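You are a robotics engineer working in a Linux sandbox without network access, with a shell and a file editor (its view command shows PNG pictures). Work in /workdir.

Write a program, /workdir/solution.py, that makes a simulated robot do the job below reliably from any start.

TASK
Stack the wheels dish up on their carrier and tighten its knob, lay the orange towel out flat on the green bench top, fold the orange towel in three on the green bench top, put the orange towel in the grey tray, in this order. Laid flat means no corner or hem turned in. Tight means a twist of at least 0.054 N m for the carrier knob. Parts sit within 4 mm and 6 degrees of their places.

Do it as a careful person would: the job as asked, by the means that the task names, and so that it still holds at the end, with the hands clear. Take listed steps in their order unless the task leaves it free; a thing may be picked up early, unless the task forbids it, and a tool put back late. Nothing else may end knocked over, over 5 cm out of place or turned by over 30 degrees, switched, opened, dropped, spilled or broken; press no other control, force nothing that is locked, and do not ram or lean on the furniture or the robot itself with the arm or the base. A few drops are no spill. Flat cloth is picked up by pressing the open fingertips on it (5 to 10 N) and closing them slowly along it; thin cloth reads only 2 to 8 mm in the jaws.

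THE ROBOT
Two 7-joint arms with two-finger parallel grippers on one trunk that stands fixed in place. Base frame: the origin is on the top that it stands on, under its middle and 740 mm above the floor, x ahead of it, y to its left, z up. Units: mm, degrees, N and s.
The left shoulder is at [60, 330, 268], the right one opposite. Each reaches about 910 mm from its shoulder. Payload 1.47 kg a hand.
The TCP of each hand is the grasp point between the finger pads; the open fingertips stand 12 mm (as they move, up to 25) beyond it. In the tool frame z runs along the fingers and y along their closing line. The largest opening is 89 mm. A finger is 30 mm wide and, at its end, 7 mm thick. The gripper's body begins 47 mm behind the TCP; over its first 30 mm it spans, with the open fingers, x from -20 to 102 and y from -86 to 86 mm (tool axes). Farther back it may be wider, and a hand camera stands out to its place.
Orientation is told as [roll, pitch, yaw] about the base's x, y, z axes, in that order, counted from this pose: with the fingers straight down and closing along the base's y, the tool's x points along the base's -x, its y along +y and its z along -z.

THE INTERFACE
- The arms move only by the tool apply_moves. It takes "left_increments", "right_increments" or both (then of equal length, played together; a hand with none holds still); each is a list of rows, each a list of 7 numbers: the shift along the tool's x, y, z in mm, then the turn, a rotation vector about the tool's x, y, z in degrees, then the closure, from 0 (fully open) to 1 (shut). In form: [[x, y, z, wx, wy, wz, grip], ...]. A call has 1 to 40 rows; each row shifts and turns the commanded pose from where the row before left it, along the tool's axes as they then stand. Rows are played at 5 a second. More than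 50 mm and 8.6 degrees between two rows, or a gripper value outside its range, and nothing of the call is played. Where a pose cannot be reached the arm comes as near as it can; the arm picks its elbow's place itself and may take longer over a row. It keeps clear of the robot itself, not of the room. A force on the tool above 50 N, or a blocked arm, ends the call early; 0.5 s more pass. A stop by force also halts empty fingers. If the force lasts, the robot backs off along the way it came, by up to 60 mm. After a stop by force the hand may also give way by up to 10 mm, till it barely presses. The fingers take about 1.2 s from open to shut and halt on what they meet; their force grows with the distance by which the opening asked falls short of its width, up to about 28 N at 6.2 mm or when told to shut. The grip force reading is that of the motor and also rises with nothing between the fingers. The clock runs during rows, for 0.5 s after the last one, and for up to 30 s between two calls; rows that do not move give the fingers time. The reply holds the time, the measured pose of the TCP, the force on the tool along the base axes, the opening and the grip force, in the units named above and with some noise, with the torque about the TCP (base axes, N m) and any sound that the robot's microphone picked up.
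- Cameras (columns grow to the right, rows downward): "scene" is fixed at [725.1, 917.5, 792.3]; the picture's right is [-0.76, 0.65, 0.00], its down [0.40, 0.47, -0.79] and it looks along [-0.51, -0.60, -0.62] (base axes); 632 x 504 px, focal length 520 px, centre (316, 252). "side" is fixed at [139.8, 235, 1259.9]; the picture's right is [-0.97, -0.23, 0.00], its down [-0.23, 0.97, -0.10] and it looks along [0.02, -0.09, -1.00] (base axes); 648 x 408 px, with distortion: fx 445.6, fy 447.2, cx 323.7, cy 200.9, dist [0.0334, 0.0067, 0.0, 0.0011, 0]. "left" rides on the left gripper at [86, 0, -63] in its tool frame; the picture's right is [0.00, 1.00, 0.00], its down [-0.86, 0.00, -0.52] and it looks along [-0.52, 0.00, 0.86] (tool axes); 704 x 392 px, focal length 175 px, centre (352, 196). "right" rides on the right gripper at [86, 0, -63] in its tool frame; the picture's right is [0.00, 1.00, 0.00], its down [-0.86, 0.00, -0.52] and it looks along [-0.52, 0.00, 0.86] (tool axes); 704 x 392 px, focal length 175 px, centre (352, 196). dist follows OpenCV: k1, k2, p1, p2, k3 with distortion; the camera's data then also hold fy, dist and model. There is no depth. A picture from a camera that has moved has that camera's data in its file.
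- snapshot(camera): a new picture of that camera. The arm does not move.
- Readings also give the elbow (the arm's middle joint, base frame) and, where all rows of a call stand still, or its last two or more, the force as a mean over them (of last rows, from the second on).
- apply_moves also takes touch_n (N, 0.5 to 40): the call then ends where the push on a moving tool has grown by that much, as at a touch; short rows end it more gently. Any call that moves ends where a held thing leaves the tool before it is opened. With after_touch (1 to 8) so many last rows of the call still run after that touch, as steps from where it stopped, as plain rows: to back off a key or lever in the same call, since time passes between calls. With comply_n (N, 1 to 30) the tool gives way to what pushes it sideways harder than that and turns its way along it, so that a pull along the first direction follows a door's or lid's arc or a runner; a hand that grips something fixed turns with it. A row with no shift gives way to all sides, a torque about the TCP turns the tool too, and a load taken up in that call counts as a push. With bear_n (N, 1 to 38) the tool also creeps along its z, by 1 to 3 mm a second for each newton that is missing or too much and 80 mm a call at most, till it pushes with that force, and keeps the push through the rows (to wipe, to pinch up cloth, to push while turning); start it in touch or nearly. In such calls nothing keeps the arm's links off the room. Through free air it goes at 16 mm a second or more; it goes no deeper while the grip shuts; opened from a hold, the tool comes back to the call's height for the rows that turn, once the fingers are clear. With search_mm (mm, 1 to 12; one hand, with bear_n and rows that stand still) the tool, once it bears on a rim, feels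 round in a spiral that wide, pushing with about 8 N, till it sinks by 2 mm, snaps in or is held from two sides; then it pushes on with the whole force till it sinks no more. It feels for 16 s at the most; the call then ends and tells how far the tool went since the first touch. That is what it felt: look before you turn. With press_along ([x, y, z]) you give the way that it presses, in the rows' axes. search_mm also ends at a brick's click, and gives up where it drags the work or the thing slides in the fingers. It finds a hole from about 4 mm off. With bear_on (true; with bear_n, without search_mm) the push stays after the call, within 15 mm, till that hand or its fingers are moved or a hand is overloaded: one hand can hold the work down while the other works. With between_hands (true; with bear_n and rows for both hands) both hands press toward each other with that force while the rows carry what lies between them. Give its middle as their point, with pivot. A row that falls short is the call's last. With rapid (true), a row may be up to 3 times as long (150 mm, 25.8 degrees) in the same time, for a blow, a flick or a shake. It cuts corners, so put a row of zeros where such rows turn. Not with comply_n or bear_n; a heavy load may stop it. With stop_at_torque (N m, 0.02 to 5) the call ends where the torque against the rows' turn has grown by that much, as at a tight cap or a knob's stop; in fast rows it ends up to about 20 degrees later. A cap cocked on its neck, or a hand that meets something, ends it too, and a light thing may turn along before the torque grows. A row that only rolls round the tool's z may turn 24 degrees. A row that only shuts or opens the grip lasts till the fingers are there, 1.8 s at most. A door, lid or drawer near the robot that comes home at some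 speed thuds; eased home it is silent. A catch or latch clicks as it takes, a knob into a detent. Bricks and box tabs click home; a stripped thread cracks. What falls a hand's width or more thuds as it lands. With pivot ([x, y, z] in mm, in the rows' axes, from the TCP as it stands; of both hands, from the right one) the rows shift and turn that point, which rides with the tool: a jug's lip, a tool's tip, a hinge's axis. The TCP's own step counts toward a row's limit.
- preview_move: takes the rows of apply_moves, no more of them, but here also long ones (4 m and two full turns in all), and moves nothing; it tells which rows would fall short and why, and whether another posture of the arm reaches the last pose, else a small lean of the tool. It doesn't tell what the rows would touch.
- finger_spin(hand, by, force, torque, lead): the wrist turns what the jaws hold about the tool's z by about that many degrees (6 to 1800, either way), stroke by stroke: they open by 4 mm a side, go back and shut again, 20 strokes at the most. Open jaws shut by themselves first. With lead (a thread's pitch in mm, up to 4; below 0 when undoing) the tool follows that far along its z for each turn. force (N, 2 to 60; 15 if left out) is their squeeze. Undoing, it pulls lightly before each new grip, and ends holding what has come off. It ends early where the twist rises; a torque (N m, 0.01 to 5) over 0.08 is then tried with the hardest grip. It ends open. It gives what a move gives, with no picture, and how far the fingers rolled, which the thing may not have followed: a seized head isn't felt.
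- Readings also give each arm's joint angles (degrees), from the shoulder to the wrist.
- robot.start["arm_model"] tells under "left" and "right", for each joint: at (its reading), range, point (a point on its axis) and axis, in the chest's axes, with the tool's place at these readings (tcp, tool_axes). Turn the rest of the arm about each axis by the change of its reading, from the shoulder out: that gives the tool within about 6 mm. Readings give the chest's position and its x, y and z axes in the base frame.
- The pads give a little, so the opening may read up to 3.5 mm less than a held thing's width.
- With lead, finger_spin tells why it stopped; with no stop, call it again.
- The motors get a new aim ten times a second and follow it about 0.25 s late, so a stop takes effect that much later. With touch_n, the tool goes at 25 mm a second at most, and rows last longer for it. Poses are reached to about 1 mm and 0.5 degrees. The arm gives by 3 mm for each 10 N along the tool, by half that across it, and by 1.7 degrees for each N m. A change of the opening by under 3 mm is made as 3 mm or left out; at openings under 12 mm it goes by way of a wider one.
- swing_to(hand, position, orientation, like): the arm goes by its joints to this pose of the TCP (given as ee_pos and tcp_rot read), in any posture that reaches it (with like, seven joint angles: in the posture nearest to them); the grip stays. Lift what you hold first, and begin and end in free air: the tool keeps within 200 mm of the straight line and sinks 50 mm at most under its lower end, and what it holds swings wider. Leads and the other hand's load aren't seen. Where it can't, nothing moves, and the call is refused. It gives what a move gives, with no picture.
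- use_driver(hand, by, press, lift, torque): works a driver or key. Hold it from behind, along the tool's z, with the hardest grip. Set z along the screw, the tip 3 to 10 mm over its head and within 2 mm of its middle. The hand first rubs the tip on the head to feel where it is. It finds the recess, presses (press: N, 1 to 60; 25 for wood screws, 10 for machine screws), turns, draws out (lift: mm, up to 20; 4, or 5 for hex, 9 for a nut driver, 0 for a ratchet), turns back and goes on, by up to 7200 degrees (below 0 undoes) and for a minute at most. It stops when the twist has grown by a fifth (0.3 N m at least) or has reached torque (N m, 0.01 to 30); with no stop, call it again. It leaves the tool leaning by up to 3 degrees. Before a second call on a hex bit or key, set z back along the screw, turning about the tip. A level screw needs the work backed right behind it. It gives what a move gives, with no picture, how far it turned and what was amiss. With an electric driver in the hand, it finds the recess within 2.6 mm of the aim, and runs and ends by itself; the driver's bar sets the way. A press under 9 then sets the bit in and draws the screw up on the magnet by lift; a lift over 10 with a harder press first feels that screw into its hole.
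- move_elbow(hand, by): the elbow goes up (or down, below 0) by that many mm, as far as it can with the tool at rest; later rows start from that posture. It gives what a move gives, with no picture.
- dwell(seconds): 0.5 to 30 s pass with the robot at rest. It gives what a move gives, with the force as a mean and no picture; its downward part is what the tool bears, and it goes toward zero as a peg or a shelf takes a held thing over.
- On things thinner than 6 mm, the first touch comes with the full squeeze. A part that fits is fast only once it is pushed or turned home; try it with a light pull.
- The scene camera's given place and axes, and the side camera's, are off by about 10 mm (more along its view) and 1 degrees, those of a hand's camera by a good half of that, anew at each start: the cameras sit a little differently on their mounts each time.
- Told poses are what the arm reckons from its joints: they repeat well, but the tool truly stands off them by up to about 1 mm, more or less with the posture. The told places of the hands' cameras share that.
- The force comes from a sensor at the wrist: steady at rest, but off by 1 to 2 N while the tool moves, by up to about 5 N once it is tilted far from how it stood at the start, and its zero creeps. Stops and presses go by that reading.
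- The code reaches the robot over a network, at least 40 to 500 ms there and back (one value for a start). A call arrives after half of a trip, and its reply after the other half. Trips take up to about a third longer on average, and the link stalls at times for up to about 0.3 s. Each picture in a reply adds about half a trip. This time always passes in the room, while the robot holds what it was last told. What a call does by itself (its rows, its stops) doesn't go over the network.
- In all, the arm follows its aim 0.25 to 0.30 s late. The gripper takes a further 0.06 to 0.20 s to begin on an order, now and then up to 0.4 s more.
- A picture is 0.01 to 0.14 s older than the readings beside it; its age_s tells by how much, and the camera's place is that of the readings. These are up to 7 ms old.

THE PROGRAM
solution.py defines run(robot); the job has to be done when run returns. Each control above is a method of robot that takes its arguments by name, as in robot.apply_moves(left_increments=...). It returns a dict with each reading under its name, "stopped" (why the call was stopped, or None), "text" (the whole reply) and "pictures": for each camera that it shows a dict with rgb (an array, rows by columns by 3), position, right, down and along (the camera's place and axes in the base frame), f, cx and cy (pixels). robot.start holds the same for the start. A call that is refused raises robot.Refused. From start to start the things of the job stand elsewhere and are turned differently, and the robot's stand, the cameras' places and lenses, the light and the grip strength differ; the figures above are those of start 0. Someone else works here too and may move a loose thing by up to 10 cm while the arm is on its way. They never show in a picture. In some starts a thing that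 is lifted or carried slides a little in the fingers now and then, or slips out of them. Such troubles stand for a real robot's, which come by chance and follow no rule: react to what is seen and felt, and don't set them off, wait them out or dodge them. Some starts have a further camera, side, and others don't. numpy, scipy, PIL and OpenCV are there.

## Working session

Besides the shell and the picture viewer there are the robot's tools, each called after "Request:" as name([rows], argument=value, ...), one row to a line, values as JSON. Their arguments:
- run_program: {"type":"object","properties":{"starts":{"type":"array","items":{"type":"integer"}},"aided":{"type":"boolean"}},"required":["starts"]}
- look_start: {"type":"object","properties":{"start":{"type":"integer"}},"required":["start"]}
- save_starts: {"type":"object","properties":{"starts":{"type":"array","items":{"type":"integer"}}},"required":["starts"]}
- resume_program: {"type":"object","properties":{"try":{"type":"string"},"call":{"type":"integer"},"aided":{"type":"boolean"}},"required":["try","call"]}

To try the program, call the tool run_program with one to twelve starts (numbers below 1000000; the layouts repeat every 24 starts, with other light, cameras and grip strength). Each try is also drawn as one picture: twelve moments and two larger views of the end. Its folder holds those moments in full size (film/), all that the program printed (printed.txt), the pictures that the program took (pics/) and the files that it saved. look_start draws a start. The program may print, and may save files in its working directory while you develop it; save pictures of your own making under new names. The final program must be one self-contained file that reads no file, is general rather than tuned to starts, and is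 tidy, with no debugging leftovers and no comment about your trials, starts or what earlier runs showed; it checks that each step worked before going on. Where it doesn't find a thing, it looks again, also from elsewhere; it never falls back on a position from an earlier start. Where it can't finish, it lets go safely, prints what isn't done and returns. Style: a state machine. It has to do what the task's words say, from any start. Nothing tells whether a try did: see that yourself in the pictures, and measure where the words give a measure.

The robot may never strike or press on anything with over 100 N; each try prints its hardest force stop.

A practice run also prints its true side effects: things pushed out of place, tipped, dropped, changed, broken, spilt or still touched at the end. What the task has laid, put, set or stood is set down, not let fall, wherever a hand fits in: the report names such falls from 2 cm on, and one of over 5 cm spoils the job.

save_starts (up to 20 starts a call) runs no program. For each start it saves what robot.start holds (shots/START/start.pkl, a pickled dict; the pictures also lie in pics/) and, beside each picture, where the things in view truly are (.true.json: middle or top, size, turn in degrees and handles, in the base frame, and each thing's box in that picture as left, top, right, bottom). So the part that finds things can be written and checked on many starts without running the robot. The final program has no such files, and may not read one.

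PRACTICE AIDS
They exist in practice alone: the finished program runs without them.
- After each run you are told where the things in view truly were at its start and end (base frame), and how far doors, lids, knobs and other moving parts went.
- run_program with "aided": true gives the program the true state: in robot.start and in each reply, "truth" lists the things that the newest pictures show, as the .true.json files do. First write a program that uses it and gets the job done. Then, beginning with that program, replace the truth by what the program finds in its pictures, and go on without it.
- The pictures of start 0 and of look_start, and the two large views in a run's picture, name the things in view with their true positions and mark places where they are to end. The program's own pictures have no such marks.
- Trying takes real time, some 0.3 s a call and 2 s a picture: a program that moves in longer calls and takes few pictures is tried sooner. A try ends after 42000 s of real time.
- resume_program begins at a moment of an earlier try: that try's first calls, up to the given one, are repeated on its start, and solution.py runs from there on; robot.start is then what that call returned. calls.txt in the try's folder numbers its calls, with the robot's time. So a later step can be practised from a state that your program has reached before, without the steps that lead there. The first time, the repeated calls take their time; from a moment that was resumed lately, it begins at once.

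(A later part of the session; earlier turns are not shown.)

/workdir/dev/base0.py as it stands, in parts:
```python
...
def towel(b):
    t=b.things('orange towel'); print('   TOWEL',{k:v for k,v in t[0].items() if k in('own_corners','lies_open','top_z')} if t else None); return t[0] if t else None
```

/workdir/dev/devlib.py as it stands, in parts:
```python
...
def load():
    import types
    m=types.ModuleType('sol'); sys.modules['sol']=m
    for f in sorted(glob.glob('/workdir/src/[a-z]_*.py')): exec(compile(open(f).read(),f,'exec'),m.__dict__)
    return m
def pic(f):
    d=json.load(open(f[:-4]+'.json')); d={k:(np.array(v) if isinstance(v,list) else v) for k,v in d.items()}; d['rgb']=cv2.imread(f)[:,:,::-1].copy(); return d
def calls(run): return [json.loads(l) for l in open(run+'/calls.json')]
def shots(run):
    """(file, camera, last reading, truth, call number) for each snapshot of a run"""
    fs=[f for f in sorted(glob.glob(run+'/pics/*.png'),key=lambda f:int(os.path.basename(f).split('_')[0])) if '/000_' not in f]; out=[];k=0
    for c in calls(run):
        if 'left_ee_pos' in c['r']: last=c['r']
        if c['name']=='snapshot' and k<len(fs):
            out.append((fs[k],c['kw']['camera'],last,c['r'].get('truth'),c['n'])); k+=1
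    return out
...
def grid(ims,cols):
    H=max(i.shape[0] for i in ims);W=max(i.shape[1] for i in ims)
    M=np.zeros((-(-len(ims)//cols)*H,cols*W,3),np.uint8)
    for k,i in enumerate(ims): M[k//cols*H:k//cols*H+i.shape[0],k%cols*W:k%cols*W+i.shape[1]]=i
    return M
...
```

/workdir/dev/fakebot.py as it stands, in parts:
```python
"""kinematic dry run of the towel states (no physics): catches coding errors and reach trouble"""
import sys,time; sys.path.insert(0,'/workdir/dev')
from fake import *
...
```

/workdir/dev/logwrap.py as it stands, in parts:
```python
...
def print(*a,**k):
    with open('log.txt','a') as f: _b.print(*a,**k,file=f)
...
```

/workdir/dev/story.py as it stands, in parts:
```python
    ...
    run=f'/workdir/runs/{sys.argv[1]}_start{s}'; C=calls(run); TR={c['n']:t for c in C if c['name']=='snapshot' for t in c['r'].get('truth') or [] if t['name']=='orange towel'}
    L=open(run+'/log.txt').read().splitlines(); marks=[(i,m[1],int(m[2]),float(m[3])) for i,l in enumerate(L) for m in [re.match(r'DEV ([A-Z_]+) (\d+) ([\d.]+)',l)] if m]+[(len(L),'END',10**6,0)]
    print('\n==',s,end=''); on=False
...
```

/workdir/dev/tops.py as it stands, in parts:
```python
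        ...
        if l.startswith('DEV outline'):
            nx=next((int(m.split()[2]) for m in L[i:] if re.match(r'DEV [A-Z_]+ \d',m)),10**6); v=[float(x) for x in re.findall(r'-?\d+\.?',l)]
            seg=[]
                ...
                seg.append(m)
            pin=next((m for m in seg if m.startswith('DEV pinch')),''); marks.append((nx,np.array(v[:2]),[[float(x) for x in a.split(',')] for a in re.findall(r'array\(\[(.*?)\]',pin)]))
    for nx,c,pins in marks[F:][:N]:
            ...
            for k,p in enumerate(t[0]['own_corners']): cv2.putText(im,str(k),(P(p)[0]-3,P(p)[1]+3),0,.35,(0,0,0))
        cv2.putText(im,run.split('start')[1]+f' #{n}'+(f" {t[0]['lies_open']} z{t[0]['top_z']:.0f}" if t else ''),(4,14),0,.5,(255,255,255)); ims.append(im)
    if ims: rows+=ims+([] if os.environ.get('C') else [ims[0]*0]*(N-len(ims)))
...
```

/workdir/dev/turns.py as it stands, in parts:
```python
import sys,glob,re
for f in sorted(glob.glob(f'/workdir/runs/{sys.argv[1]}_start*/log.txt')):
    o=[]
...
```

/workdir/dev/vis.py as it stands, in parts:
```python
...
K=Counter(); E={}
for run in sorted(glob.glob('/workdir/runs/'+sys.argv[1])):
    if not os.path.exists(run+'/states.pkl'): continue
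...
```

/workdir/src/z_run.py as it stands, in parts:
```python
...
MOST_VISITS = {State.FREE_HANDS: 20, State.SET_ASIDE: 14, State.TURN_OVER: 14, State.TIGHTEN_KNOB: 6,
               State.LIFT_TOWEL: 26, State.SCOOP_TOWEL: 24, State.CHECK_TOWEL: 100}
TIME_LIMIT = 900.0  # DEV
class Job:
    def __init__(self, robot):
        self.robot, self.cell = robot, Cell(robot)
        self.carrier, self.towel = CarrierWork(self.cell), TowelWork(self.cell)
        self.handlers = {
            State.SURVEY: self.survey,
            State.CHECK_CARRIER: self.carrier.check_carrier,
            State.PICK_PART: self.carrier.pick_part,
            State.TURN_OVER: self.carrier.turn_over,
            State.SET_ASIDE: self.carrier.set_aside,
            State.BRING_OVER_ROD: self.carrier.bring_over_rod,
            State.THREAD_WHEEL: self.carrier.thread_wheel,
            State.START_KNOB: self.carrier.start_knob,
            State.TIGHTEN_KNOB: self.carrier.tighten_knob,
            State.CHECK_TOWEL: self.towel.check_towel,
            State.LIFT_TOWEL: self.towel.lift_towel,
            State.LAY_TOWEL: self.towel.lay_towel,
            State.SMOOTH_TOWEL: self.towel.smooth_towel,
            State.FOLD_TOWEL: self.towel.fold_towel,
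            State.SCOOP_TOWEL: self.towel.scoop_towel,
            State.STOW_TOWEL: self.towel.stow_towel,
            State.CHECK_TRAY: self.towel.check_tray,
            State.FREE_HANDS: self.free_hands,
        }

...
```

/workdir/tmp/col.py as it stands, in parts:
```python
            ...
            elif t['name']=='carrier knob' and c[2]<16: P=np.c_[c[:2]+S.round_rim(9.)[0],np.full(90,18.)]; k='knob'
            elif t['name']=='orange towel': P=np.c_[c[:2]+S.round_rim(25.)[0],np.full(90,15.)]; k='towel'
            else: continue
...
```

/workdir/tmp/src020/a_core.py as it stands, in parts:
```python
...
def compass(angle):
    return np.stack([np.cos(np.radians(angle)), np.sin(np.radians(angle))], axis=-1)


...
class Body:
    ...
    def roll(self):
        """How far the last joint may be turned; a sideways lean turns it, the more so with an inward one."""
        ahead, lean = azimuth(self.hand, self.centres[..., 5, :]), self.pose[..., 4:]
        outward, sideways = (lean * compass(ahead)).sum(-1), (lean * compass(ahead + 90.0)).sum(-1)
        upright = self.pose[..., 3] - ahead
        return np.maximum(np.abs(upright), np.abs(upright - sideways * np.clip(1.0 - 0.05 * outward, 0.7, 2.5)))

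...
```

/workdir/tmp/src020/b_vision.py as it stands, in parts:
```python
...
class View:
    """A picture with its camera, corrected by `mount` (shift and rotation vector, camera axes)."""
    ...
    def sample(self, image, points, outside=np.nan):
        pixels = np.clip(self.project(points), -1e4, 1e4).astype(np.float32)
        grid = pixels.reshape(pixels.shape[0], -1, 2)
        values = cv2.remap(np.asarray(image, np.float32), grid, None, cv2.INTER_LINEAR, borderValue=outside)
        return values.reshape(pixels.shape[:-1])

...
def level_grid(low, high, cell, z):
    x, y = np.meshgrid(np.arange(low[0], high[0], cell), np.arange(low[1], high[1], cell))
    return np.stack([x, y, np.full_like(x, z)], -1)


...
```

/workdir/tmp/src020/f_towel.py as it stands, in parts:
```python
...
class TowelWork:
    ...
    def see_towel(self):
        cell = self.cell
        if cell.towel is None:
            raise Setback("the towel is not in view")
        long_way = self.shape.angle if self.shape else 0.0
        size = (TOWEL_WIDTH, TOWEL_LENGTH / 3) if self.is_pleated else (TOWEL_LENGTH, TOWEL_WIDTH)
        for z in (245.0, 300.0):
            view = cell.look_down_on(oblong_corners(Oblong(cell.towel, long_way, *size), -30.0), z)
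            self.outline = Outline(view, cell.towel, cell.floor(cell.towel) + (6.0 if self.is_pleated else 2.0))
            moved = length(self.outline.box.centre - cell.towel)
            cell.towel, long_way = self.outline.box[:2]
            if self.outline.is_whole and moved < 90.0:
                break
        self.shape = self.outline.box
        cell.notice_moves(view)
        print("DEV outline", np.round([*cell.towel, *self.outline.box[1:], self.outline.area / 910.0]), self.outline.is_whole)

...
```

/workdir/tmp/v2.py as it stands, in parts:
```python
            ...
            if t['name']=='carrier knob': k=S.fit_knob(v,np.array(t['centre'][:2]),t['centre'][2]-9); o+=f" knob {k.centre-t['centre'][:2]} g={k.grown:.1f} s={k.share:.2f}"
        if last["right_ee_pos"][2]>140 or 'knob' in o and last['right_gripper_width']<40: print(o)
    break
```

View /workdir/tmp/a.png

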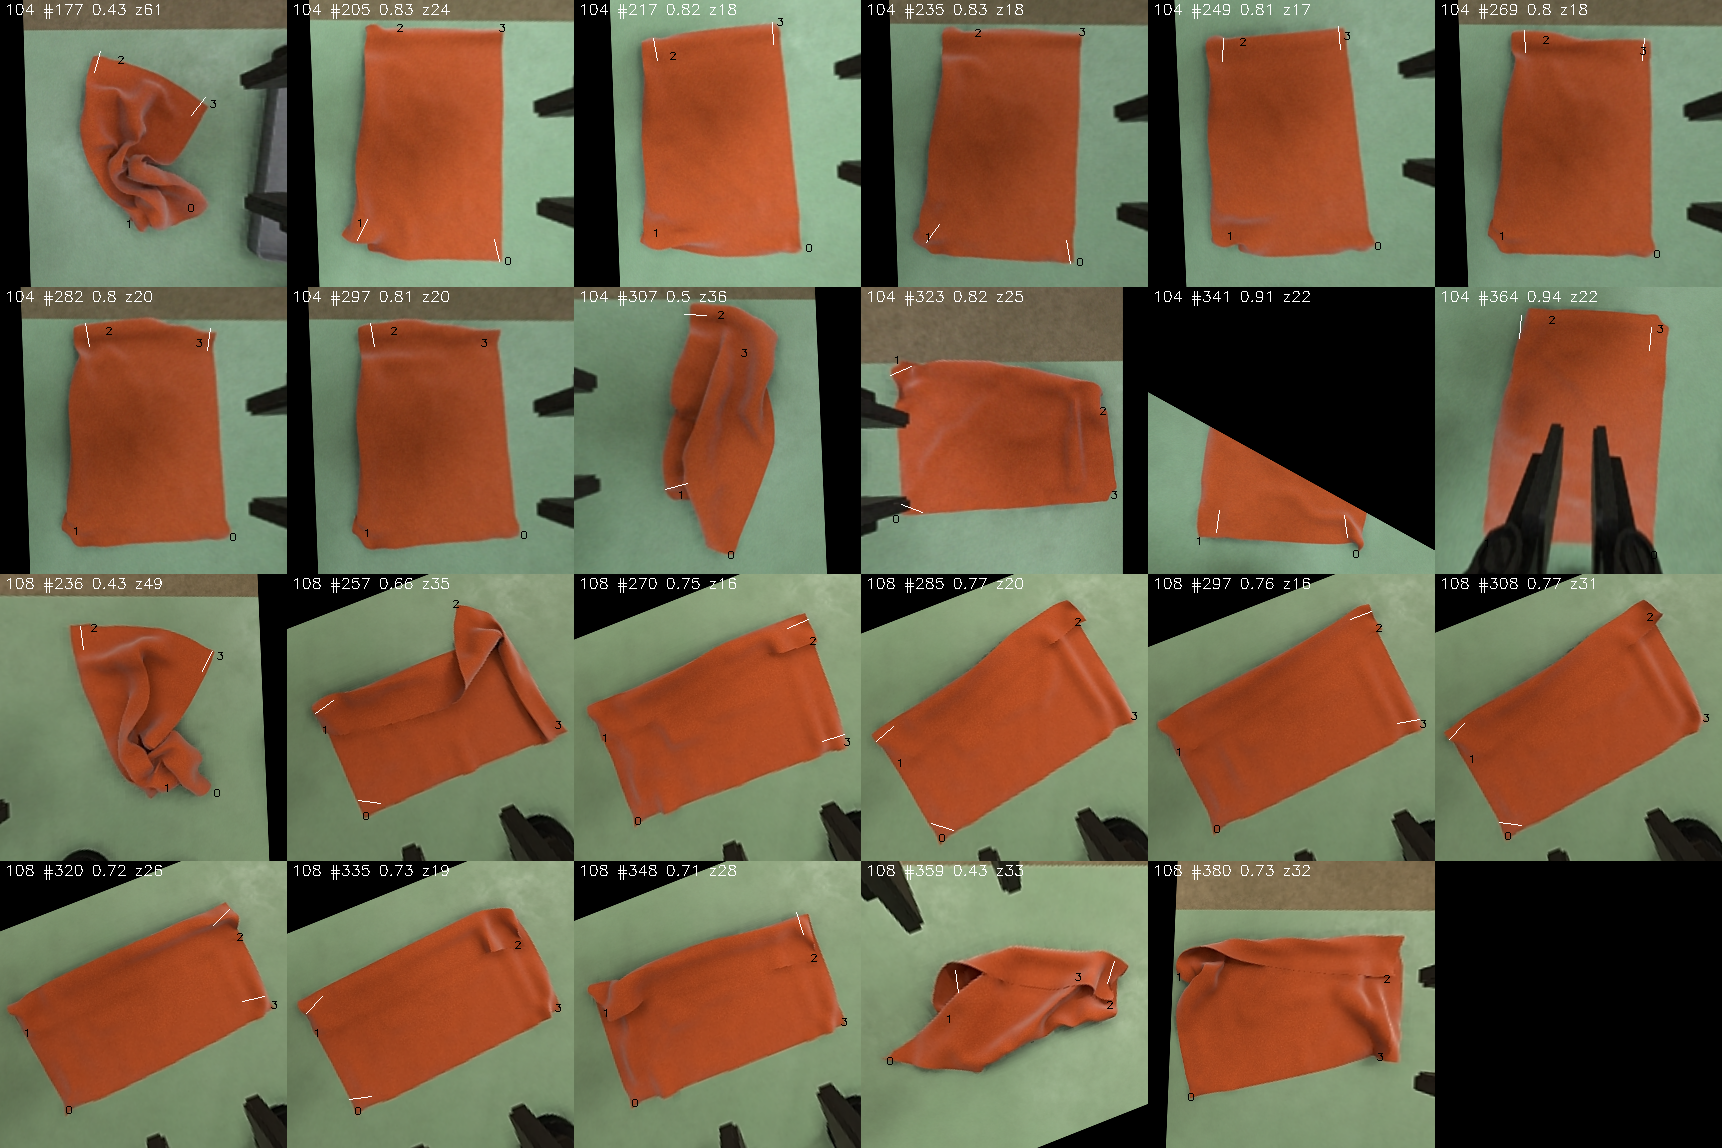

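```bash
cd /workdir; cat > dev/lifts.py <<'E'
"""lifts.py RUNGLOB: each lift: pinch distance to the nearest own corner, jaw width, span, result"""
import sys,re; sys.path.insert(0,'/workdir/dev')
from devlib import *
for run in sorted(glob.glob('/workdir/runs/'+sys.argv[1])):
    if not os.path.exists(run+'/calls.json'): continue
    C=calls(run); TR={c['n']:t for c in C if c['name']=='snapshot' for t in c['r'].get('truth') or [] if t['name']=='orange towel'}
    L=open(run+'/log.txt').read().splitlines(); marks=[(i,m[1],int(m[2])) for i,l in enumerate(L) for m in [re.match(r'DEV ([A-Z_]+) (\d+) ',l)] if m]+[(len(L),'END',10**6)]*3
    for k,((i,name,n),(j,_,n2)) in enumerate(zip(marks,marks[1:])):
        if name!='LIFT_TOWEL' or not [q for q in TR if q<=n]: continue
        T=TR[max(q for q in TR if q<=n)]; c=np.array(T['own_corners']); body='\n'.join(L[i:marks[k+2][0]])
        pin=re.search(r'DEV pinch (.*)',body); w=re.search(r'DEV widths (.*)',body); site=re.search(r'DEV site (.*)',body)
        if not(pin and w): continue
        P=np.array([[float(x) for x in a.split(',')] for a in re.findall(r'array\(\[(.*?)\]',pin[1])]); D=np.linalg.norm(P[:,None,:2]-c[:,:2],axis=2)
        hang=[x['r'] for x in C if n<x['n']<=n2 and 'left_gripper_width' in x['r']][-1]
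        nx=[q for q in TR if q>marks[k+2][2]]; A=TR[nx[0]] if nx else None; side=lambda T:np.linalg.norm(np.array(T['own_corners'])[:,:2]-np.roll(np.array(T['own_corners'])[:,:2],-1,0),axis=1).round().astype(int)
        print(run[-12:].replace('start',''),n,T['lies_open'],'c',D.argmin(1),'d',D.min(1).round().astype(int),'w',np.round(eval(w[1]),1),'hang',hang['left_gripper_width'],hang['right_gripper_width'],'span',site and site[1].strip('[] ').split()[-1],'=>',A and (A['lies_open'],list(map(int,side(A)))))
E
python3 dev/lifts.py '0[12][670]_*' | cut -c1-150
```

```text
016_100 192 0.3 c [2 3] d [59 42] w [4.  4.4] hang 3.6 4.4 span 181. => (0.61, [253, 216, 156, 205])
016_100 214 0.61 c [1 0] d [17 18] w [3.2 3.2] hang 2.9 2.9 span 229. => (0.96, [250, 342, 247, 337])
016_100 262 0.32 c [2 3] d [11 29] w [2.3 5.2] hang 2.3 2.9 span 224. => (0.52, [253, 100, 253, 71])
016_100 277 0.52 c [2] d [20] w [3.2] hang 2.9 33.5 span 0. => (0.51, [196, 317, 102, 329])
016_100 294 0.51 c [1 0] d [18 23] w [5.2 4. ] hang 2.0 2.0 span 212. => (0.96, [243, 341, 245, 343])
016_100 338 0.35 c [1 0] d [15 21] w [11.6  3.2] hang 11.2 2.9 span 233. => (0.59, [245, 85, 244, 78])
016_100 350 0.59 c [1 0] d [3 4] w [12.3  2.9] hang 11.2 2.9 span 242. => (0.91, [243, 296, 251, 330])
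016_100 427 0.97 c [2 3] d [15 22] w [2.  2.9] hang 2.0 2.9 span 229. => (0.94, [250, 323, 252, 310])
016_100 505 0.96 c [1 0] d [9 5] w [3.2 4. ] hang 3.2 3.6 span 224. => (0.9, [240, 303, 254, 306])
016_100 581 0.96 c [2 3] d [16 21] w [2.  2.3] hang 2.0 2.3 span 229. => (0.95, [252, 321, 252, 311])
016_100 656 0.96 c [2 3] d [16 21] w [2.  3.2] hang 2.0 2.9 span 229. => (0.95, [254, 322, 252, 313])
016_100 736 0.97 c [2 3] d [16 21] w [2.  3.2] hang 2.0 2.9 span 229. => (0.96, [255, 322, 250, 311])
016_100 816 0.96 c [2 3] d [16 21] w [2.  2.3] hang 2.0 2.3 span 229. => (0.95, [255, 322, 250, 309])
016_100 895 0.97 c [3] d [22] w [2.9] hang 15.6 2.9 span 0. => (0.5, [129, 246, 56, 301])
016_100 914 0.5 c [2 0] d [15 11] w [3.6 2.9] hang 2.3 2.3 span 254. => (0.4, [155, 195, 60, 283])
016_100 940 0.4 c [2 0] d [25 15] w [7.2 3.2] hang 2.9 2.9 span 236. => (0.73, [235, 301, 169, 304])
016_100 954 0.73 c [1 0] d [ 5 27] w [3.6 2.9] hang 3.6 2.9 span 217. => (0.83, [235, 263, 244, 277])
016_100 975 0.83 c [2 3] d [19 13] w [2.  2.9] hang 2.0 2.9 span 232. => (0.93, [250, 320, 242, 298])
016_100 1071 0.96 c [1 0] d [10 11] w [8.5 2.9] hang 3.2 2.9 span 220. => (0.93, [243, 316, 242, 304])
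016_100 1151 0.96 c [1 0] d [ 8 12] w [4.8 3.6] hang 2.3 2.9 span 226. => (0.9, [244, 312, 243, 287])
016_102 185 0.4 c [2 3] d [24 19] w [3.2 2.9] hang 1.9 2.9 span 214. => (0.97, [253, 354, 229, 347])
016_102 271 0.99 c [1 0] d [21 20] w [2.9 2.9] hang 2.9 2.9 span 225. => (0.95, [252, 340, 245, 333])
016_102 326 0.42 c [1 0] d [20 21] w [1.6 3.2] hang 0.6 2.9 span 0. => (0.41, [157, 185, 19, 327])
016_102 342 0.41 c [3] d [50] w [3.2] hang 2.9 33.6 span 0. => (0.44, [134, 210, 116, 168])
016_102 354 0.44 c [0 1] d [52 20] w [2.9 2.6] hang 2.9 2.6 span 144. => (0.53, [190, 177, 123, 266])
016_102 374 0.53 c [2 1] d [52 73] w [2.6 2.9] hang 2.6 2.9 span 174. => (0.56, [133, 269, 164, 204])
016_102 399 0.56 c [3 0] d [94 21] w [3.2 3.2] hang 3.2 3.2 span 161. => (0.53, [194, 136, 188, 179])
016_102 416 0.53 c [1] d [45] w [2.6] hang 2.6 33.9 span 0. => (0.44, [42, 108, 171, 287])
016_102 434 0.44 c [1 3] d [39 72] w [3.8 3.2] hang 3.2 1.9 span 293. => (0.61, [207, 172, 164, 323])
016_102 449 0.61 c [1 0] d [25  9] w [3.2 6.1] hang 3.2 2.6 span 218. => (0.7, [185, 227, 249, 262])
016_102 555 0.7 c [3] d [25] w [3.8] hang 2.9 33.9 span 0. => (0.58, [125, 248, 191, 247])
016_102 581 0.58 c [2 1] d [18  6] w [1.9 3.2] hang 1.9 2.9 span 320. => (0.94, [230, 315, 212, 324])
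016_102 670 0.98 c [1 0] d [ 9 20] w [6.4 2.9] hang 3.5 2.9 span 216. => (0.93, [231, 306, 226, 310])
016_102 746 0.99 c [1 0] d [14 18] w [3.2 2.9] hang 2.9 2.9 span 224. => (0.94, [239, 313, 226, 307])
016_102 836 1.0 c [1 0] d [14 19] w [3.2 2.9] hang 2.9 2.9 span 229. => (0.94, [234, 314, 227, 311])
016_102 925 1.0 c [1 0] d [12 19] w [3.2 2.9] hang 2.9 2.9 span 228. => (0.94, [237, 312, 227, 305])
016_102 1008 0.99 c [1 0] d [12 20] w [3.2 2.9] hang 2.9 2.9 span 226. => (0.92, [233, 317, 227, 302])
016_102 1161 0.37 c [0] d [21] w [2.6] hang 33.6 2.6 span 0. => (0.38, [197, 201, 83, 288])
016_110 138 0.42 c [2 3] d [19 25] w [3.1 3.1] hang 2.4 2.9 span 208. => (0.98, [254, 350, 245, 340])
016_110 167 0.98 c [1 0] d [22 21] w [2.9 2.4] hang 2.9 2.4 span 225. => (0.98, [251, 343, 252, 344])
016_111 147 0.39 c [2 3] d [24 17] w [2.8 2.8] hang 2.8 2.8 span 223. => (0.96, [253, 337, 249, 341])
016_113 152 0.35 c [2 1] d [20 14] w [2.5 0. ] hang 33.6 33.9 span None => (0.36, [117, 252, 206, 106])
016_113 163 0.36 c [2 1] d [20 20] w [3.1 4.5] hang 3.1 3.1 span 249. => (0.46, [66, 210, 154, 254])
016_113 187 0.46 c [2 3] d [27 19] w [4.5 2.8] hang 3.1 2.8 span 212. => (0.93, [249, 331, 249, 332])
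016_113 267 0.46 c [3 2] d [44 24] w [2.5 3.1] hang 0.0 3.1 span 0. => (0.56, [255, 315, 167, 290])
016_113 282 0.56 c [0 1] d [20 19] w [2.8 2.5] hang 2.8 2.0 span 232. => (0.97, [252, 352, 243, 317])
016_113 363 1.0 c [0 1] d [18 16] w [2.8 3.6] hang 2.8 1.7 span 233. => (0.97, [251, 354, 244, 311])
016_113 436 0.98 c [0 1] d [20 17] w [3.1 3.1] hang 2.8 2.0 span 230. => (0.97, [251, 353, 243, 315])
016_113 518 1.0 c [0 1] d [21 16] w [2.8 2.8] hang 2.8 2.0 span 231. => (0.98, [254, 352, 243, 313])
016_113 594 0.99 c [0 1] d [20 16] w [3.1 3.6] hang 2.8 2.0 span 232. => (0.98, [252, 353, 244, 313])
016_113 674 0.98 c [0 1] d [19 17] w [2.5 2.5] hang 2.5 2.0 span 229. => (0.98, [253, 354, 243, 313])
016_113 757 0.99 c [0 1] d [19 16] w [3.1 3.9] hang 2.8 1.7 span 232. => (0.98, [253, 354, 243, 312])
016_113 836 0.98 c [0] d [20] w [2.8] hang 2.8 16.0 span 0. => (0.46, [131, 296, 146, 283])
016_113 847 0.46 c [3 2] d [77 22] w [2.8 8.1] hang 2.8 3.1 span 118. => (0.45, [148, 247, 202, 102])
016_113 869 0.45 c [1 0] d [23 17] w [2.  3.1] hang 2.0 2.8 span 155. => (0.65, [215, 229, 134, 205])
016_113 883 0.65 c [2 1] d [43 21] w [2.8 3.1] hang 2.5 2.8 span 262. => (0.9, [234, 333, 229, 304])
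016_113 904 0.9 c [3 2] d [ 6 18] w [3.1 7.3] hang 3.1 2.8 span 220. => (0.94, [247, 348, 226, 325])
016_113 985 0.98 c [0 1] d [16 20] w [1.7 3.1] hang 1.7 3.1 span 234. => (0.96, [248, 342, 231, 322])
016_113 1058 0.99 c [0 1] d [12 18] w [6.7 2.8] hang 2.0 2.8 span 237. => (0.98, [247, 341, 234, 319])
016_114 264 0.42 c [2 3] d [21 36] w [2.6 3.3] hang 2.6 3.3 span 239. => (0.9, [237, 328, 247, 323])
016_114 281 0.9 c [2 3] d [25 19] w [3.6 0. ] hang 33.7 34.0 span None => (0.91, [237, 331, 243, 305])
016_114 290 0.91 c [2 3] d [11 36] w [3.3 2.6] hang 2.6 2.6 span 230. => (0.84, [239, 328, 239, 244])
016_114 311 0.84 c [2 3] d [14 11] w [2.6 4. ] hang 2.6 3.6 span 248. => (0.77, [232, 310, 215, 256])
016_114 332 0.77 c [1 0] d [13 17] w [5. 2.] hang 2.0 2.0 span 214. => (0.95, [235, 341, 244, 310])
s/016_7 161 0.38 c [2 3] d [22 46] w [3.5 3.5] hang 3.5 3.5 span 186. => (0.68, [84, 325, 125, 261])
s/016_7 178 0.68 c [1 0] d [19 76] w [2.3 3.2] hang 2.3 2.9 span 140. => (0.74, [80, 342, 185, 340])
s/016_7 191 0.74 c [2 3] d [23 17] w [3.5 4.3] hang 2.9 2.3 span 206. => (0.97, [248, 346, 246, 344])
s/016_7 236 0.42 c [0] d [23] w [0.9] hang 34.5 33.6 span None => (0.42, [252, 143, 244, 145])
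s/016_7 243 0.42 c [1 0] d [27 20] w [2.9 0.9] hang 33.6 34.5 span None => (0.42, [248, 142, 246, 141])
s/016_7 252 0.42 c [2 3] d [19 19] w [3.2 3.2] hang 2.9 1.7 span 239. => (0.96, [252, 336, 253, 346])
s/016_7 294 0.43 c [3] d [21] w [2.9] hang 2.9 33.6 span 0. => (0.51, [142, 217, 94, 191])
s/016_7 305 0.51 c [2 1] d [101  40] w [3.2 2.9] hang 2.9 2.9 span 290. => (0.7, [220, 268, 106, 348])
s/016_7 319 0.7 c [0 1] d [22 29] w [2.9 4.3] hang 2.9 4.1 span 215. => (0.82, [221, 303, 252, 292])
s/016_7 334 0.82 c [3 2] d [21 18] w [2.9 3.2] hang 2.9 2.9 span 231. => (0.97, [251, 332, 248, 344])
s/016_7 370 0.35 c [0 1] d [31  9] w [2.3 6.4] hang 2.3 2.9 span 225. => (0.54, [253, 101, 249, 136])
s/016_7 391 0.54 c [0] d [19] w [2.9] hang 2.9 33.9 span 0. => (0.41, [207, 217, 217, 171])
s/016_7 402 0.41 c [1 2] d [13 14] w [2.3 1.2] hang 2.0 0.9 span None => (0.22, [46, 52, 70, 64])
s/016_7 426 0.22 c [3 1] d [73 52] w [8.1 4.1] hang 3.2 2.9 span 215. => (0.34, [212, 171, 55, 129])
s/016_7 443 0.34 c [1] d [10] w [2.3] hang 2.3 33.6 span 0. => (0.44, [188, 188, 191, 149])
s/016_7 452 0.44 c [3 2] d [ 1 18] w [2.9 3.2] hang 2.9 2.9 span 205. => (0.62, [196, 131, 198, 288])
s/016_7 470 0.62 c [0 1] d [21 50] w [9.6 3.5] hang 9.6 2.0 span 137. => (0.67, [184, 238, 174, 306])
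s/016_7 486 0.67 c [0 1] d [21 41] w [3.2 2.9] hang 2.9 2.9 span 238. => (0.79, [215, 235, 235, 286])
s/016_7 511 0.79 c [3 2] d [ 3 24] w [3.2 3.5] hang 2.9 3.5 span 222. => (0.83, [231, 275, 225, 301])
s/016_7 522 0.83 c [0 1] d [21 35] w [2.9 2.9] hang 2.9 2.3 span 215. => (0.87, [209, 293, 240, 292])
s/016_7 604 0.95 c [3 2] d [ 3 19] w [3.2 4.3] hang 3.2 2.3 span 234. => (0.93, [235, 311, 237, 309])
s/016_7 689 0.97 c [0 1] d [21  9] w [2.9 4.3] hang 2.9 2.3 span 214. => (0.91, [218, 305, 247, 312])
s/016_7 796 0.37 c [1] d [31] w [2.9] hang 2.9 33.9 span 0. => (0.4, [177, 83, 165, 143])
s/016_7 807 0.4 c [0 2] d [16 24] w [2.  2.9] hang 2.0 2.9 span 312. => (0.45, [206, 134, 210, 212])
s/016_7 822 0.45 c [0 3] d [21 36] w [2.9 3.2] hang 2.9 3.2 span 225. => (0.64, [179, 210, 215, 199])
s/016_7 846 0.64 c [3 2] d [43 37] w [7.2 3.2] hang 6.7 2.9 span 230. => (0.69, [234, 218, 237, 188])
/016_96 166 0.34 c [3 0] d [16 34] w [2.4 8.5] hang 2.4 4.1 span 278. => (0.65, [182, 327, 147, 226])
/016_96 184 0.65 c [2 3] d [19 11] w [2.7 8.2] hang 2.7 8.2 span 152. => (0.75, [243, 342, 135, 295])
/016_96 196 0.75 c [1 0] d [27 20] w [3.1 2.7] hang 2.7 2.7 span 217. => (0.98, [252, 351, 249, 334])
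/016_97 151 0.32 c [2 3] d [20 43] w [2.8 3.7] hang 2.8 3.1 span 230. => (0.83, [248, 277, 247, 228])
/016_97 176 0.83 c [2 3] d [27 42] w [3.1 2.8] hang 3.1 2.8 span 220. => (0.76, [249, 253, 240, 216])
/016_97 189 0.76 c [0 3] d [21 39] w [2.5 7.1] hang 2.5 3.1 span 262. => (0.79, [215, 228, 247, 232])
/016_97 215 0.79 c [3 2] d [42 47] w [4.  2.8] hang 3.7 2.8 span 222. => (0.71, [248, 198, 235, 221])
/016_97 230 0.71 c [2] d [32] w [7.1] hang 33.5 3.1 span 0. => (0.44, [199, 154, 209, 175])
/016_97 247 0.44 c [2 3] d [33 40] w [3.1 3.1] hang 2.8 3.1 span 245. => (0.66, [249, 114, 249, 234])
/016_97 273 0.66 c [1 0] d [19 20] w [3.7 2.8] hang 2.5 2.8 span 218. => (0.89, [233, 278, 250, 328])
/016_97 354 1.0 c [2 3] d [20 19] w [3.1 4.7] hang 2.8 2.5 span 228. => (0.98, [251, 330, 246, 342])
/016_97 407 0.46 c [2 3] d [19 23] w [0.  2.8] hang 34.1 33.5 span None => (0.45, [248, 133, 243, 181])
/016_97 415 0.45 c [3] d [19] w [3.7] hang 2.5 33.5 span 0. => (0.53, [207, 304, 69, 227])
/016_97 432 0.53 c [3 0] d [20 23] w [2.8 3.7] hang 2.8 3.7 span 265. => (0.88, [208, 338, 238, 275])
/016_98 159 0.37 c [2 3] d [21 20] w [2.3 3. ] hang 1.9 2.7 span 204. => (0.97, [254, 343, 241, 346])
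/016_99 171 0.42 c [2 3] d [22 20] w [4.8 2.9] hang 4.3 2.9 span 187. => (0.81, [243, 291, 161, 347])
/016_99 189 0.81 c [1 0] d [25 21] w [4.1 2.9] hang 3.6 2.9 span 204. => (0.87, [232, 326, 187, 344])
/016_99 295 0.9 c [2 3] d [25 21] w [4.1 2.9] hang 2.4 2.9 span 200. => (0.9, [244, 308, 190, 340])
/016_99 374 0.93 c [1 0] d [19 20] w [2.9 3.1] hang 1.9 3.1 span 211. => (0.92, [237, 318, 192, 335])
/016_99 464 0.95 c [2 3] d [19 19] w [4.1 2.9] hang 4.1 2.9 span 207. => (0.94, [241, 306, 202, 342])
/016_99 551 0.99 c [1 0] d [17 20] w [2.4 2.9] hang 2.4 2.9 span 223. => (0.97, [233, 338, 227, 337])
/016_99 709 1.0 c [2 3] d [18 20] w [1.9 4.3] hang 1.7 2.4 span 223. => (0.99, [243, 343, 249, 344])
/016_99 785 1.0 c [2 3] d [19 21] w [2.9 2.9] hang 2.9 2.9 span 221. => (0.99, [245, 341, 246, 345])
/016_99 864 1.0 c [2 3] d [19 21] w [4.1 3.1] hang 2.4 2.9 span 225. => (0.99, [244, 337, 253, 341])
/016_99 969 1.0 c [2 3] d [16 21] w [3.1 3.1] hang 2.9 2.9 span 227. => (0.31, [216, 27, 251, 14])
/016_99 1000 0.31 c [3] d [37] w [1.9] hang 1.9 88.3 span 0. => (0.35, [194, 118, 134, 133])
/016_99 1012 0.35 c [1 2] d [13 32] w [2.4 3.1] hang 1.9 3.1 span 152. => (0.55, [186, 154, 198, 221])
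/016_99 1028 0.55 c [0 3] d [17 17] w [6.5 1.7] hang 3.1 0.0 span 0. => (0.39, [187, 154, 138, 217])
/016_99 1043 0.39 c [2] d [27] w [4.1] hang 3.6 0.0 span 0. => (0.41, [50, 287, 128, 185])
/016_99 1052 0.41 c [0] d [31] w [1.9] hang 1.9 0.0 span 0. => (0.44, [107, 289, 46, 265])
/016_99 1065 0.44 c [0 2] d [20 41] w [2.4 4.1] hang 2.4 4.1 span 339. => (0.74, [214, 297, 122, 308])
/016_99 1094 0.74 c [0 1] d [24 20] w [4.1 3.1] hang 3.1 2.9 span 217. => (0.81, [218, 284, 235, 265])
/016_99 1114 0.81 c [3 2] d [14 18] w [3.6 2.9] hang 2.9 2.9 span 216. => (0.96, [233, 330, 235, 328])
/016_99 1187 0.41 c [3 2] d [18 19] w [3.6 2.9] hang 3.6 2.9 span 210. => (0.46, [122, 243, 231, 82])
/016_99 1208 0.46 c [2] d [19] w [3.1] hang 2.9 33.6 span 0. => (0.46, [97, 293, 153, 161])
/016_99 1221 0.46 c [1 0] d [37 57] w [2.9 0.7] hang 33.6 34.1 span None => (0.45, [85, 292, 154, 150])
/016_99 1232 0.45 c [1 0] d [33 53] w [2.9 6.5] hang 2.9 3.1 span 122. => (0.21, [79, 125, 190, 4])
/016_99 1259 0.21 c [2] d [39] w [4.1] hang 4.1 88.8 span 0. => (0.19, [6, 179, 151, 76])
/016_99 1271 0.19 c [3 2] d [14 26] w [4.3 4.8] hang 3.6 2.9 span 246. => (0.59, [150, 134, 219, 293])
/016_99 1292 0.59 c [0 1] d [23 30] w [0.7 6. ] hang 34.1 34.1 span None => (0.6, [139, 145, 219, 293])
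/016_99 1301 0.6 c [0 1] d [21 34] w [0.7 6.5] hang 33.6 34.1 span None => None
017_101 163 0.36 c [2 3] d [23 23] w [8.4 2.4] hang 8.4 2.4 span 180. => (0.87, [255, 331, 182, 340])
017_101 181 0.87 c [1 0] d [20 22] w [2.4 2.8] hang 2.4 2.8 span 227. => (0.98, [255, 341, 250, 339])
017_101 264 0.18 c [0 3] d [56 49] w [4.9 2.8] hang 3.8 2.4 span 163. => (0.25, [31, 162, 65, 194])
017_101 289 0.25 c [0] d [36] w [3.5] hang 33.6 3.1 span 0. => (0.37, [175, 177, 137, 229])
017_101 299 0.37 c [0 1] d [23 71] w [0.  3.5] hang 33.9 34.3 span None => (0.37, [178, 176, 139, 231])
017_101 309 0.37 c [3 2] d [28 20] w [2.8 3.1] hang 2.8 3.1 span 120. => (0.38, [35, 269, 150, 203])
017_101 335 0.38 c [0] d [37] w [6.6] hang 33.9 2.8 span 0. => None
017_102 178 0.4 c [2 3] d [23 20] w [1.6 2.9] hang 1.6 2.6 span 220. => (0.99, [251, 352, 243, 346])
017_108 191 0.43 c [2 3] d [24 19] w [2.4 2.7] hang 2.4 2.7 span 199. => (0.7, [137, 326, 204, 345])
017_108 211 0.7 c [1 0] d [43 16] w [2.7 2.1] hang 2.4 2.1 span 183. => (0.8, [152, 330, 252, 348])
017_108 225 0.8 c [2 3] d [19 20] w [8.7 3.6] hang 2.7 2.7 span 222. => (0.99, [250, 344, 247, 346])
017_110 138 0.42 c [2 3] d [23 24] w [2.9 2.9] hang 2.9 2.9 span 211. => (0.98, [254, 346, 244, 346])
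017_110 166 0.98 c [1 0] d [22 20] w [2.9 2.9] hang 2.9 2.9 span 225. => (0.98, [252, 341, 254, 344])
017_110 203 1.0 c [2 3] d [21 21] w [2.9 4. ] hang 2.9 2.4 span 228. => (0.98, [255, 336, 253, 339])
017_110 221 0.98 c [1 0] d [24 22] w [2.9 3.6] hang 2.9 2.4 span 218. => (0.98, [253, 339, 256, 346])
017_113 205 0.35 c [2 1] d [21 17] w [2.  6.7] hang 0.0 3.1 span 0. => (0.35, [113, 248, 164, 188])
017_113 224 0.35 c [2 3] d [26 18] w [10.4  3.6] hang 10.4 1.7 span 172. => (0.96, [251, 354, 241, 344])
s/017_7 188 0.38 c [2 3] d [23 47] w [1.7 3.5] hang 1.7 3.5 span 216. => (0.74, [121, 339, 189, 281])
s/017_7 203 0.74 c [1 0] d [19 27] w [2.  1.7] hang 0.0 0.9 span None => (0.76, [118, 346, 193, 283])
s/017_7 221 0.76 c [1 0] d [19 34] w [2.9 1.7] hang 2.9 1.7 span 244. => (0.93, [238, 345, 249, 321])
/017_97 149 0.32 c [2 3] d [20 43] w [2.8 8.1] hang 2.8 2.8 span 227. => (0.81, [242, 280, 248, 219])
/017_97 169 0.81 c [2 3] d [22 46] w [4.7 2.8] hang 4.7 2.5 span 235. => (0.73, [249, 194, 246, 217])
/017_97 183 0.73 c [1 0] d [22 20] w [2.8 3.1] hang 2.5 2.8 span 225. => (0.99, [251, 346, 255, 344])
/017_97 264 0.19 c [0] d [35] w [0.] hang 34.1 33.5 span None => (0.19, [30, 108, 84, 130])
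/017_97 274 0.19 c [0 2] d [37 14] w [5.6 2.5] hang 5.6 2.5 span 352. => (0.53, [141, 296, 211, 256])
/017_97 296 0.53 c [3 2] d [12 10] w [3.1 2.8] hang 2.5 2.5 span 228. => (0.89, [240, 307, 214, 249])
/017_98 190 0.37 c [2 3] d [21 20] w [2.3 3.4] hang 2.3 2.3 span 203. => (0.26, [212, 46, 245, 27])
/017_98 230 0.26 c [2 3] d [19 32] w [3.  3.4] hang 2.7 2.3 span 352. => (0.32, [87, 254, 175, 200])
/017_98 261 0.32 c [0] d [48] w [10.3] hang 88.9 10.3 span 0. => (0.42, [118, 226, 128, 267])
/017_98 285 0.42 c [2 3] d [64 16] w [2.3 1.9] hang 1.9 1.5 span 112. => (0.67, [148, 283, 109, 345])
/017_98 301 0.67 c [1 0] d [45 16] w [8.4 1.9] hang 2.3 1.9 span 130. => (0.23, [175, 72, 214, 9])
/017_99 151 0.42 c [2 3] d [20 20] w [4.8 3.6] hang 4.3 2.9 span 187. => (0.81, [246, 296, 170, 350])
/017_99 166 0.81 c [1 0] d [18 21] w [2.9 2.4] hang 1.9 2.4 span 222. => (0.99, [252, 351, 253, 349])
020_104 177 0.43 c [2 3] d [35 21] w [3.6 2.3] hang 3.6 2.3 span 170. => (0.83, [229, 299, 154, 350])
020_104 205 0.83 c [1 0] d [11 23] w [4.  2.9] hang 4.0 2.3 span 219. => (0.82, [230, 266, 168, 342])
020_104 217 0.82 c [2 3] d [28 19] w [7.2 3.6] hang 5.2 2.9 span 178. => (0.83, [231, 315, 155, 345])
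020_104 235 0.83 c [1 0] d [11 22] w [2.3 3.2] hang 2.3 3.2 span 208. => (0.81, [223, 291, 157, 318])
020_104 249 0.81 c [2 3] d [30 11] w [6.8 9.2] hang 5.9 2.9 span 172. => (0.8, [234, 301, 146, 306])
020_104 269 0.8 c [2 3] d [31  4] w [ 4.3 11.2] hang 4.0 10.1 span 176. => (0.8, [236, 303, 137, 295])
020_104 282 0.8 c [2 3] d [31 16] w [6.5 3.2] hang 4.0 2.9 span 181. => (0.81, [235, 306, 136, 295])
020_104 297 0.81 c [2] d [31] w [4.] hang 4.0 34.0 span 0. => (0.5, [117, 276, 66, 305])
020_104 307 0.5 c [1 2] d [15 37] w [3.2 2.3] hang 2.9 2.3 span 287. => (0.82, [238, 318, 127, 329])
020_104 323 0.82 c [1 0] d [17 29] w [2.3 2.3] hang 2.0 2.3 span 204. => (0.91, [237, 345, 158, 330])
020_105 142 0.37 c [2 3] d [23 19] w [4.9 2.8] hang 4.9 2.8 span 193. => (0.9, [255, 345, 184, 341])
020_105 239 0.96 c [1 0] d [21 16] w [2.1 2.8] hang 2.1 2.8 span 241. => (1.0, [249, 347, 251, 343])
020_106 141 0.36 c [2 3] d [27 17] w [2.  2.8] hang 2.0 2.8 span 207. => (0.99, [252, 345, 249, 340])
020_108 236 0.43 c [2 3] d [23 20] w [1.5 3.3] hang 1.5 2.7 span 187. => (0.66, [142, 273, 236, 318])
020_108 257 0.66 c [1 0] d [35 22] w [11.7  2.7] hang 11.7 2.7 span 154. => (0.75, [133, 344, 160, 335])
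020_108 270 0.75 c [2 3] d [33 20] w [2.7 3.3] hang 2.4 2.7 span 181. => (0.77, [129, 342, 164, 342])
020_108 285 0.77 c [1 0] d [49 18] w [4.5 2.4] hang 4.5 2.4 span 162. => (0.76, [129, 352, 158, 347])
020_108 297 0.76 c [2 3] d [33 21] w [2.7 2.7] hang 2.7 2.7 span 184. => (0.77, [127, 342, 174, 346])
020_108 308 0.77 c [1 0] d [47 19] w [2.7 2.7] hang 2.7 2.7 span 165. => (0.72, [132, 350, 115, 345])
020_108 320 0.72 c [2 3] d [40 32] w [2.4 3.6] hang 2.4 2.7 span 127. => (0.73, [132, 329, 113, 337])
020_108 335 0.73 c [1 0] d [42 19] w [3.6 4.5] hang 2.1 2.4 span 172. => (0.71, [142, 323, 106, 337])
020_108 348 0.71 c [2] d [56] w [2.7] hang 2.7 34.5 span 0. => (0.43, [109, 243, 64, 309])
020_108 359 0.43 c [1 2] d [57 50] w [2.1 2.7] hang 2.1 2.7 span 263. => (0.73, [181, 313, 119, 289])
020_109 143 0.34 c [2 3] d [25 24] w [2.9 3.1] hang 2.9 3.1 span 171. => (0.93, [252, 353, 243, 304])
020_110 152 0.42 c [2 3] d [20 20] w [2.9 2.9] hang 2.9 2.9 span 227. => (0.97, [255, 348, 245, 340])
020_111 144 0.39 c [2 3] d [25 17] w [2.5 2.8] hang 2.5 2.8 span 227. => (0.97, [252, 328, 249, 339])
020_112 151 0.38 c [2 3] d [ 7 29] w [2.3 3.2] hang 2.3 3.2 span 218. => (0.89, [215, 309, 213, 314])
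020_112 175 0.89 c [2 3] d [12 27] w [2.9 3.5] hang 2.3 2.0 span 218. => (0.97, [253, 342, 220, 347])
020_115 195 0.4 c [2 3] d [25 20] w [4.8 2.8] hang 4.8 2.8 span 195. => (0.93, [254, 343, 190, 344])
020_115 317 0.96 c [1 0] d [22 21] w [6.8 3.6] hang 2.4 2.4 span 235. => (0.98, [247, 334, 251, 341])
020_121 151 0.32 c [2 3] d [20 42] w [2.8 2.4] hang 2.8 2.4 span 231. => (0.72, [252, 276, 236, 155])
020_121 173 0.72 c [2 3] d [21 50] w [3.2 4.8] hang 2.8 2.4 span 227. => (0.8, [251, 261, 253, 215])
020_121 186 0.8 c [0 3] d [23 46] w [3.2 2. ] hang 2.8 2.0 span 295. => (0.75, [219, 204, 233, 268])
020_121 220 0.75 c [0 1] d [ 9 19] w [2.8 2.4] hang 2.8 2.4 span 212. => (0.94, [250, 333, 254, 341])
020_121 335 0.13 c [0] d [84] w [0.8] hang 88.8 34.0 span None => (0.14, [6, 107, 83, 79])
020_121 345 0.14 c [0] d [21] w [3.6] hang 88.8 2.8 span 0. => (0.33, [81, 162, 146, 234])
020_121 368 0.33 c [1 2] d [ 3 57] w [6.9 7.6] hang 3.6 4.1 span 188. => None
020_124 139 0.3 c [2 3] d [59 40] w [3.1 3.5] hang 3.1 3.5 span 174. => (0.66, [256, 285, 147, 182])
020_124 162 0.66 c [1 0] d [18 21] w [3.8 2.8] hang 2.4 2.8 span 231. => (0.98, [252, 348, 251, 341])
```

```bash
cd /workdir; cat > dev/tops2.py <<'E'
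"""tops2.py RUN_startS[:first[:count]] ...: rectified first look of each CHECK_TOWEL with the pinches that follow"""
import sys,re; sys.path.insert(0,'/workdir/dev')
from devlib import *
S=load(); R=int(os.environ.get('R',215)); K=float(os.environ.get('K',1.5)); ims=[]
for a in sys.argv[1:]:
    name,*rest=a.split(':'); run='/workdir/runs/'+name; F,N=(list(map(int,rest))+[0,99][len(rest):])
    L=open(run+'/log.txt').read().split('\n'); SH=shots(run); M=[(i,m[1],int(m[2])) for i,l in enumerate(L) for m in [re.match(r'DEV ([A-Z_]+) (\d+) ',l)] if m]+[(len(L),'END',10**6)]*2
    for k in [k for k,m in enumerate(M) if m[1] in('CHECK_TOWEL','CHECK_TRAY')][F:][:N]:
        outs=[l for l in L[M[k][0]:M[k+1][0]] if l.startswith('DEV outline')]
        if not outs: continue
        c=np.array([float(x) for x in re.findall(r'-?\d+\.?',outs[-1])][:2]); sh=[s for s in SH if M[k][2]<s[4]<=M[k+1][2]]
        f,cam,last,tr,n=[s for s in sh if s[2][s[1]+'_ee_pos'][2]>200][-1]; v=S.View(pic(f)); g=S.level_grid(c-R,c+R,K,2.0)
        im=np.dstack([v.sample(v.picture['rgb'][...,q],g,0) for q in (2,1,0)]).astype(np.uint8); im=np.ascontiguousarray(im.transpose(1,0,2)[::-1,::-1])
        P=lambda p:(int((R-(p[1]-c[1]))/K),int((R-(p[0]-c[0]))/K)); t=[x for x in tr or [] if x['name']=='orange towel']
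        pin=next((m for m in L[M[k+1][0]:M[k+2][0]] if m.startswith('DEV pinch')),'')
        for p in [[float(x) for x in a.split(',')] for a in re.findall(r'array\(\[(.*?)\]',pin)]: d=17*S.compass(p[3]+90); cv2.line(im,P(p[:2]+d),P(p[:2]-d),(255,255,255))
        for q,p in enumerate(t[0]['own_corners'] if t else []): cv2.putText(im,str(q),(P(p)[0]-3,P(p)[1]+3),0,.35,(0,0,0))
        cv2.putText(im,name.split('start')[1]+f' #{n}'+(f" {t[0]['lies_open']} z{t[0]['top_z']:.0f}" if t else '')+' '+M[k+1][1][:4],(4,14),0,.5,(255,255,255)); ims.append(im)
cv2.imwrite('/workdir/tmp/a.png',grid(ims,int(os.environ.get('C',6))))
E
python3 dev/tops2.py 020_start121:0:6 020_start105:1:6 020_start115:1:6 020_start112:1:6
```

```text
(no output)
```

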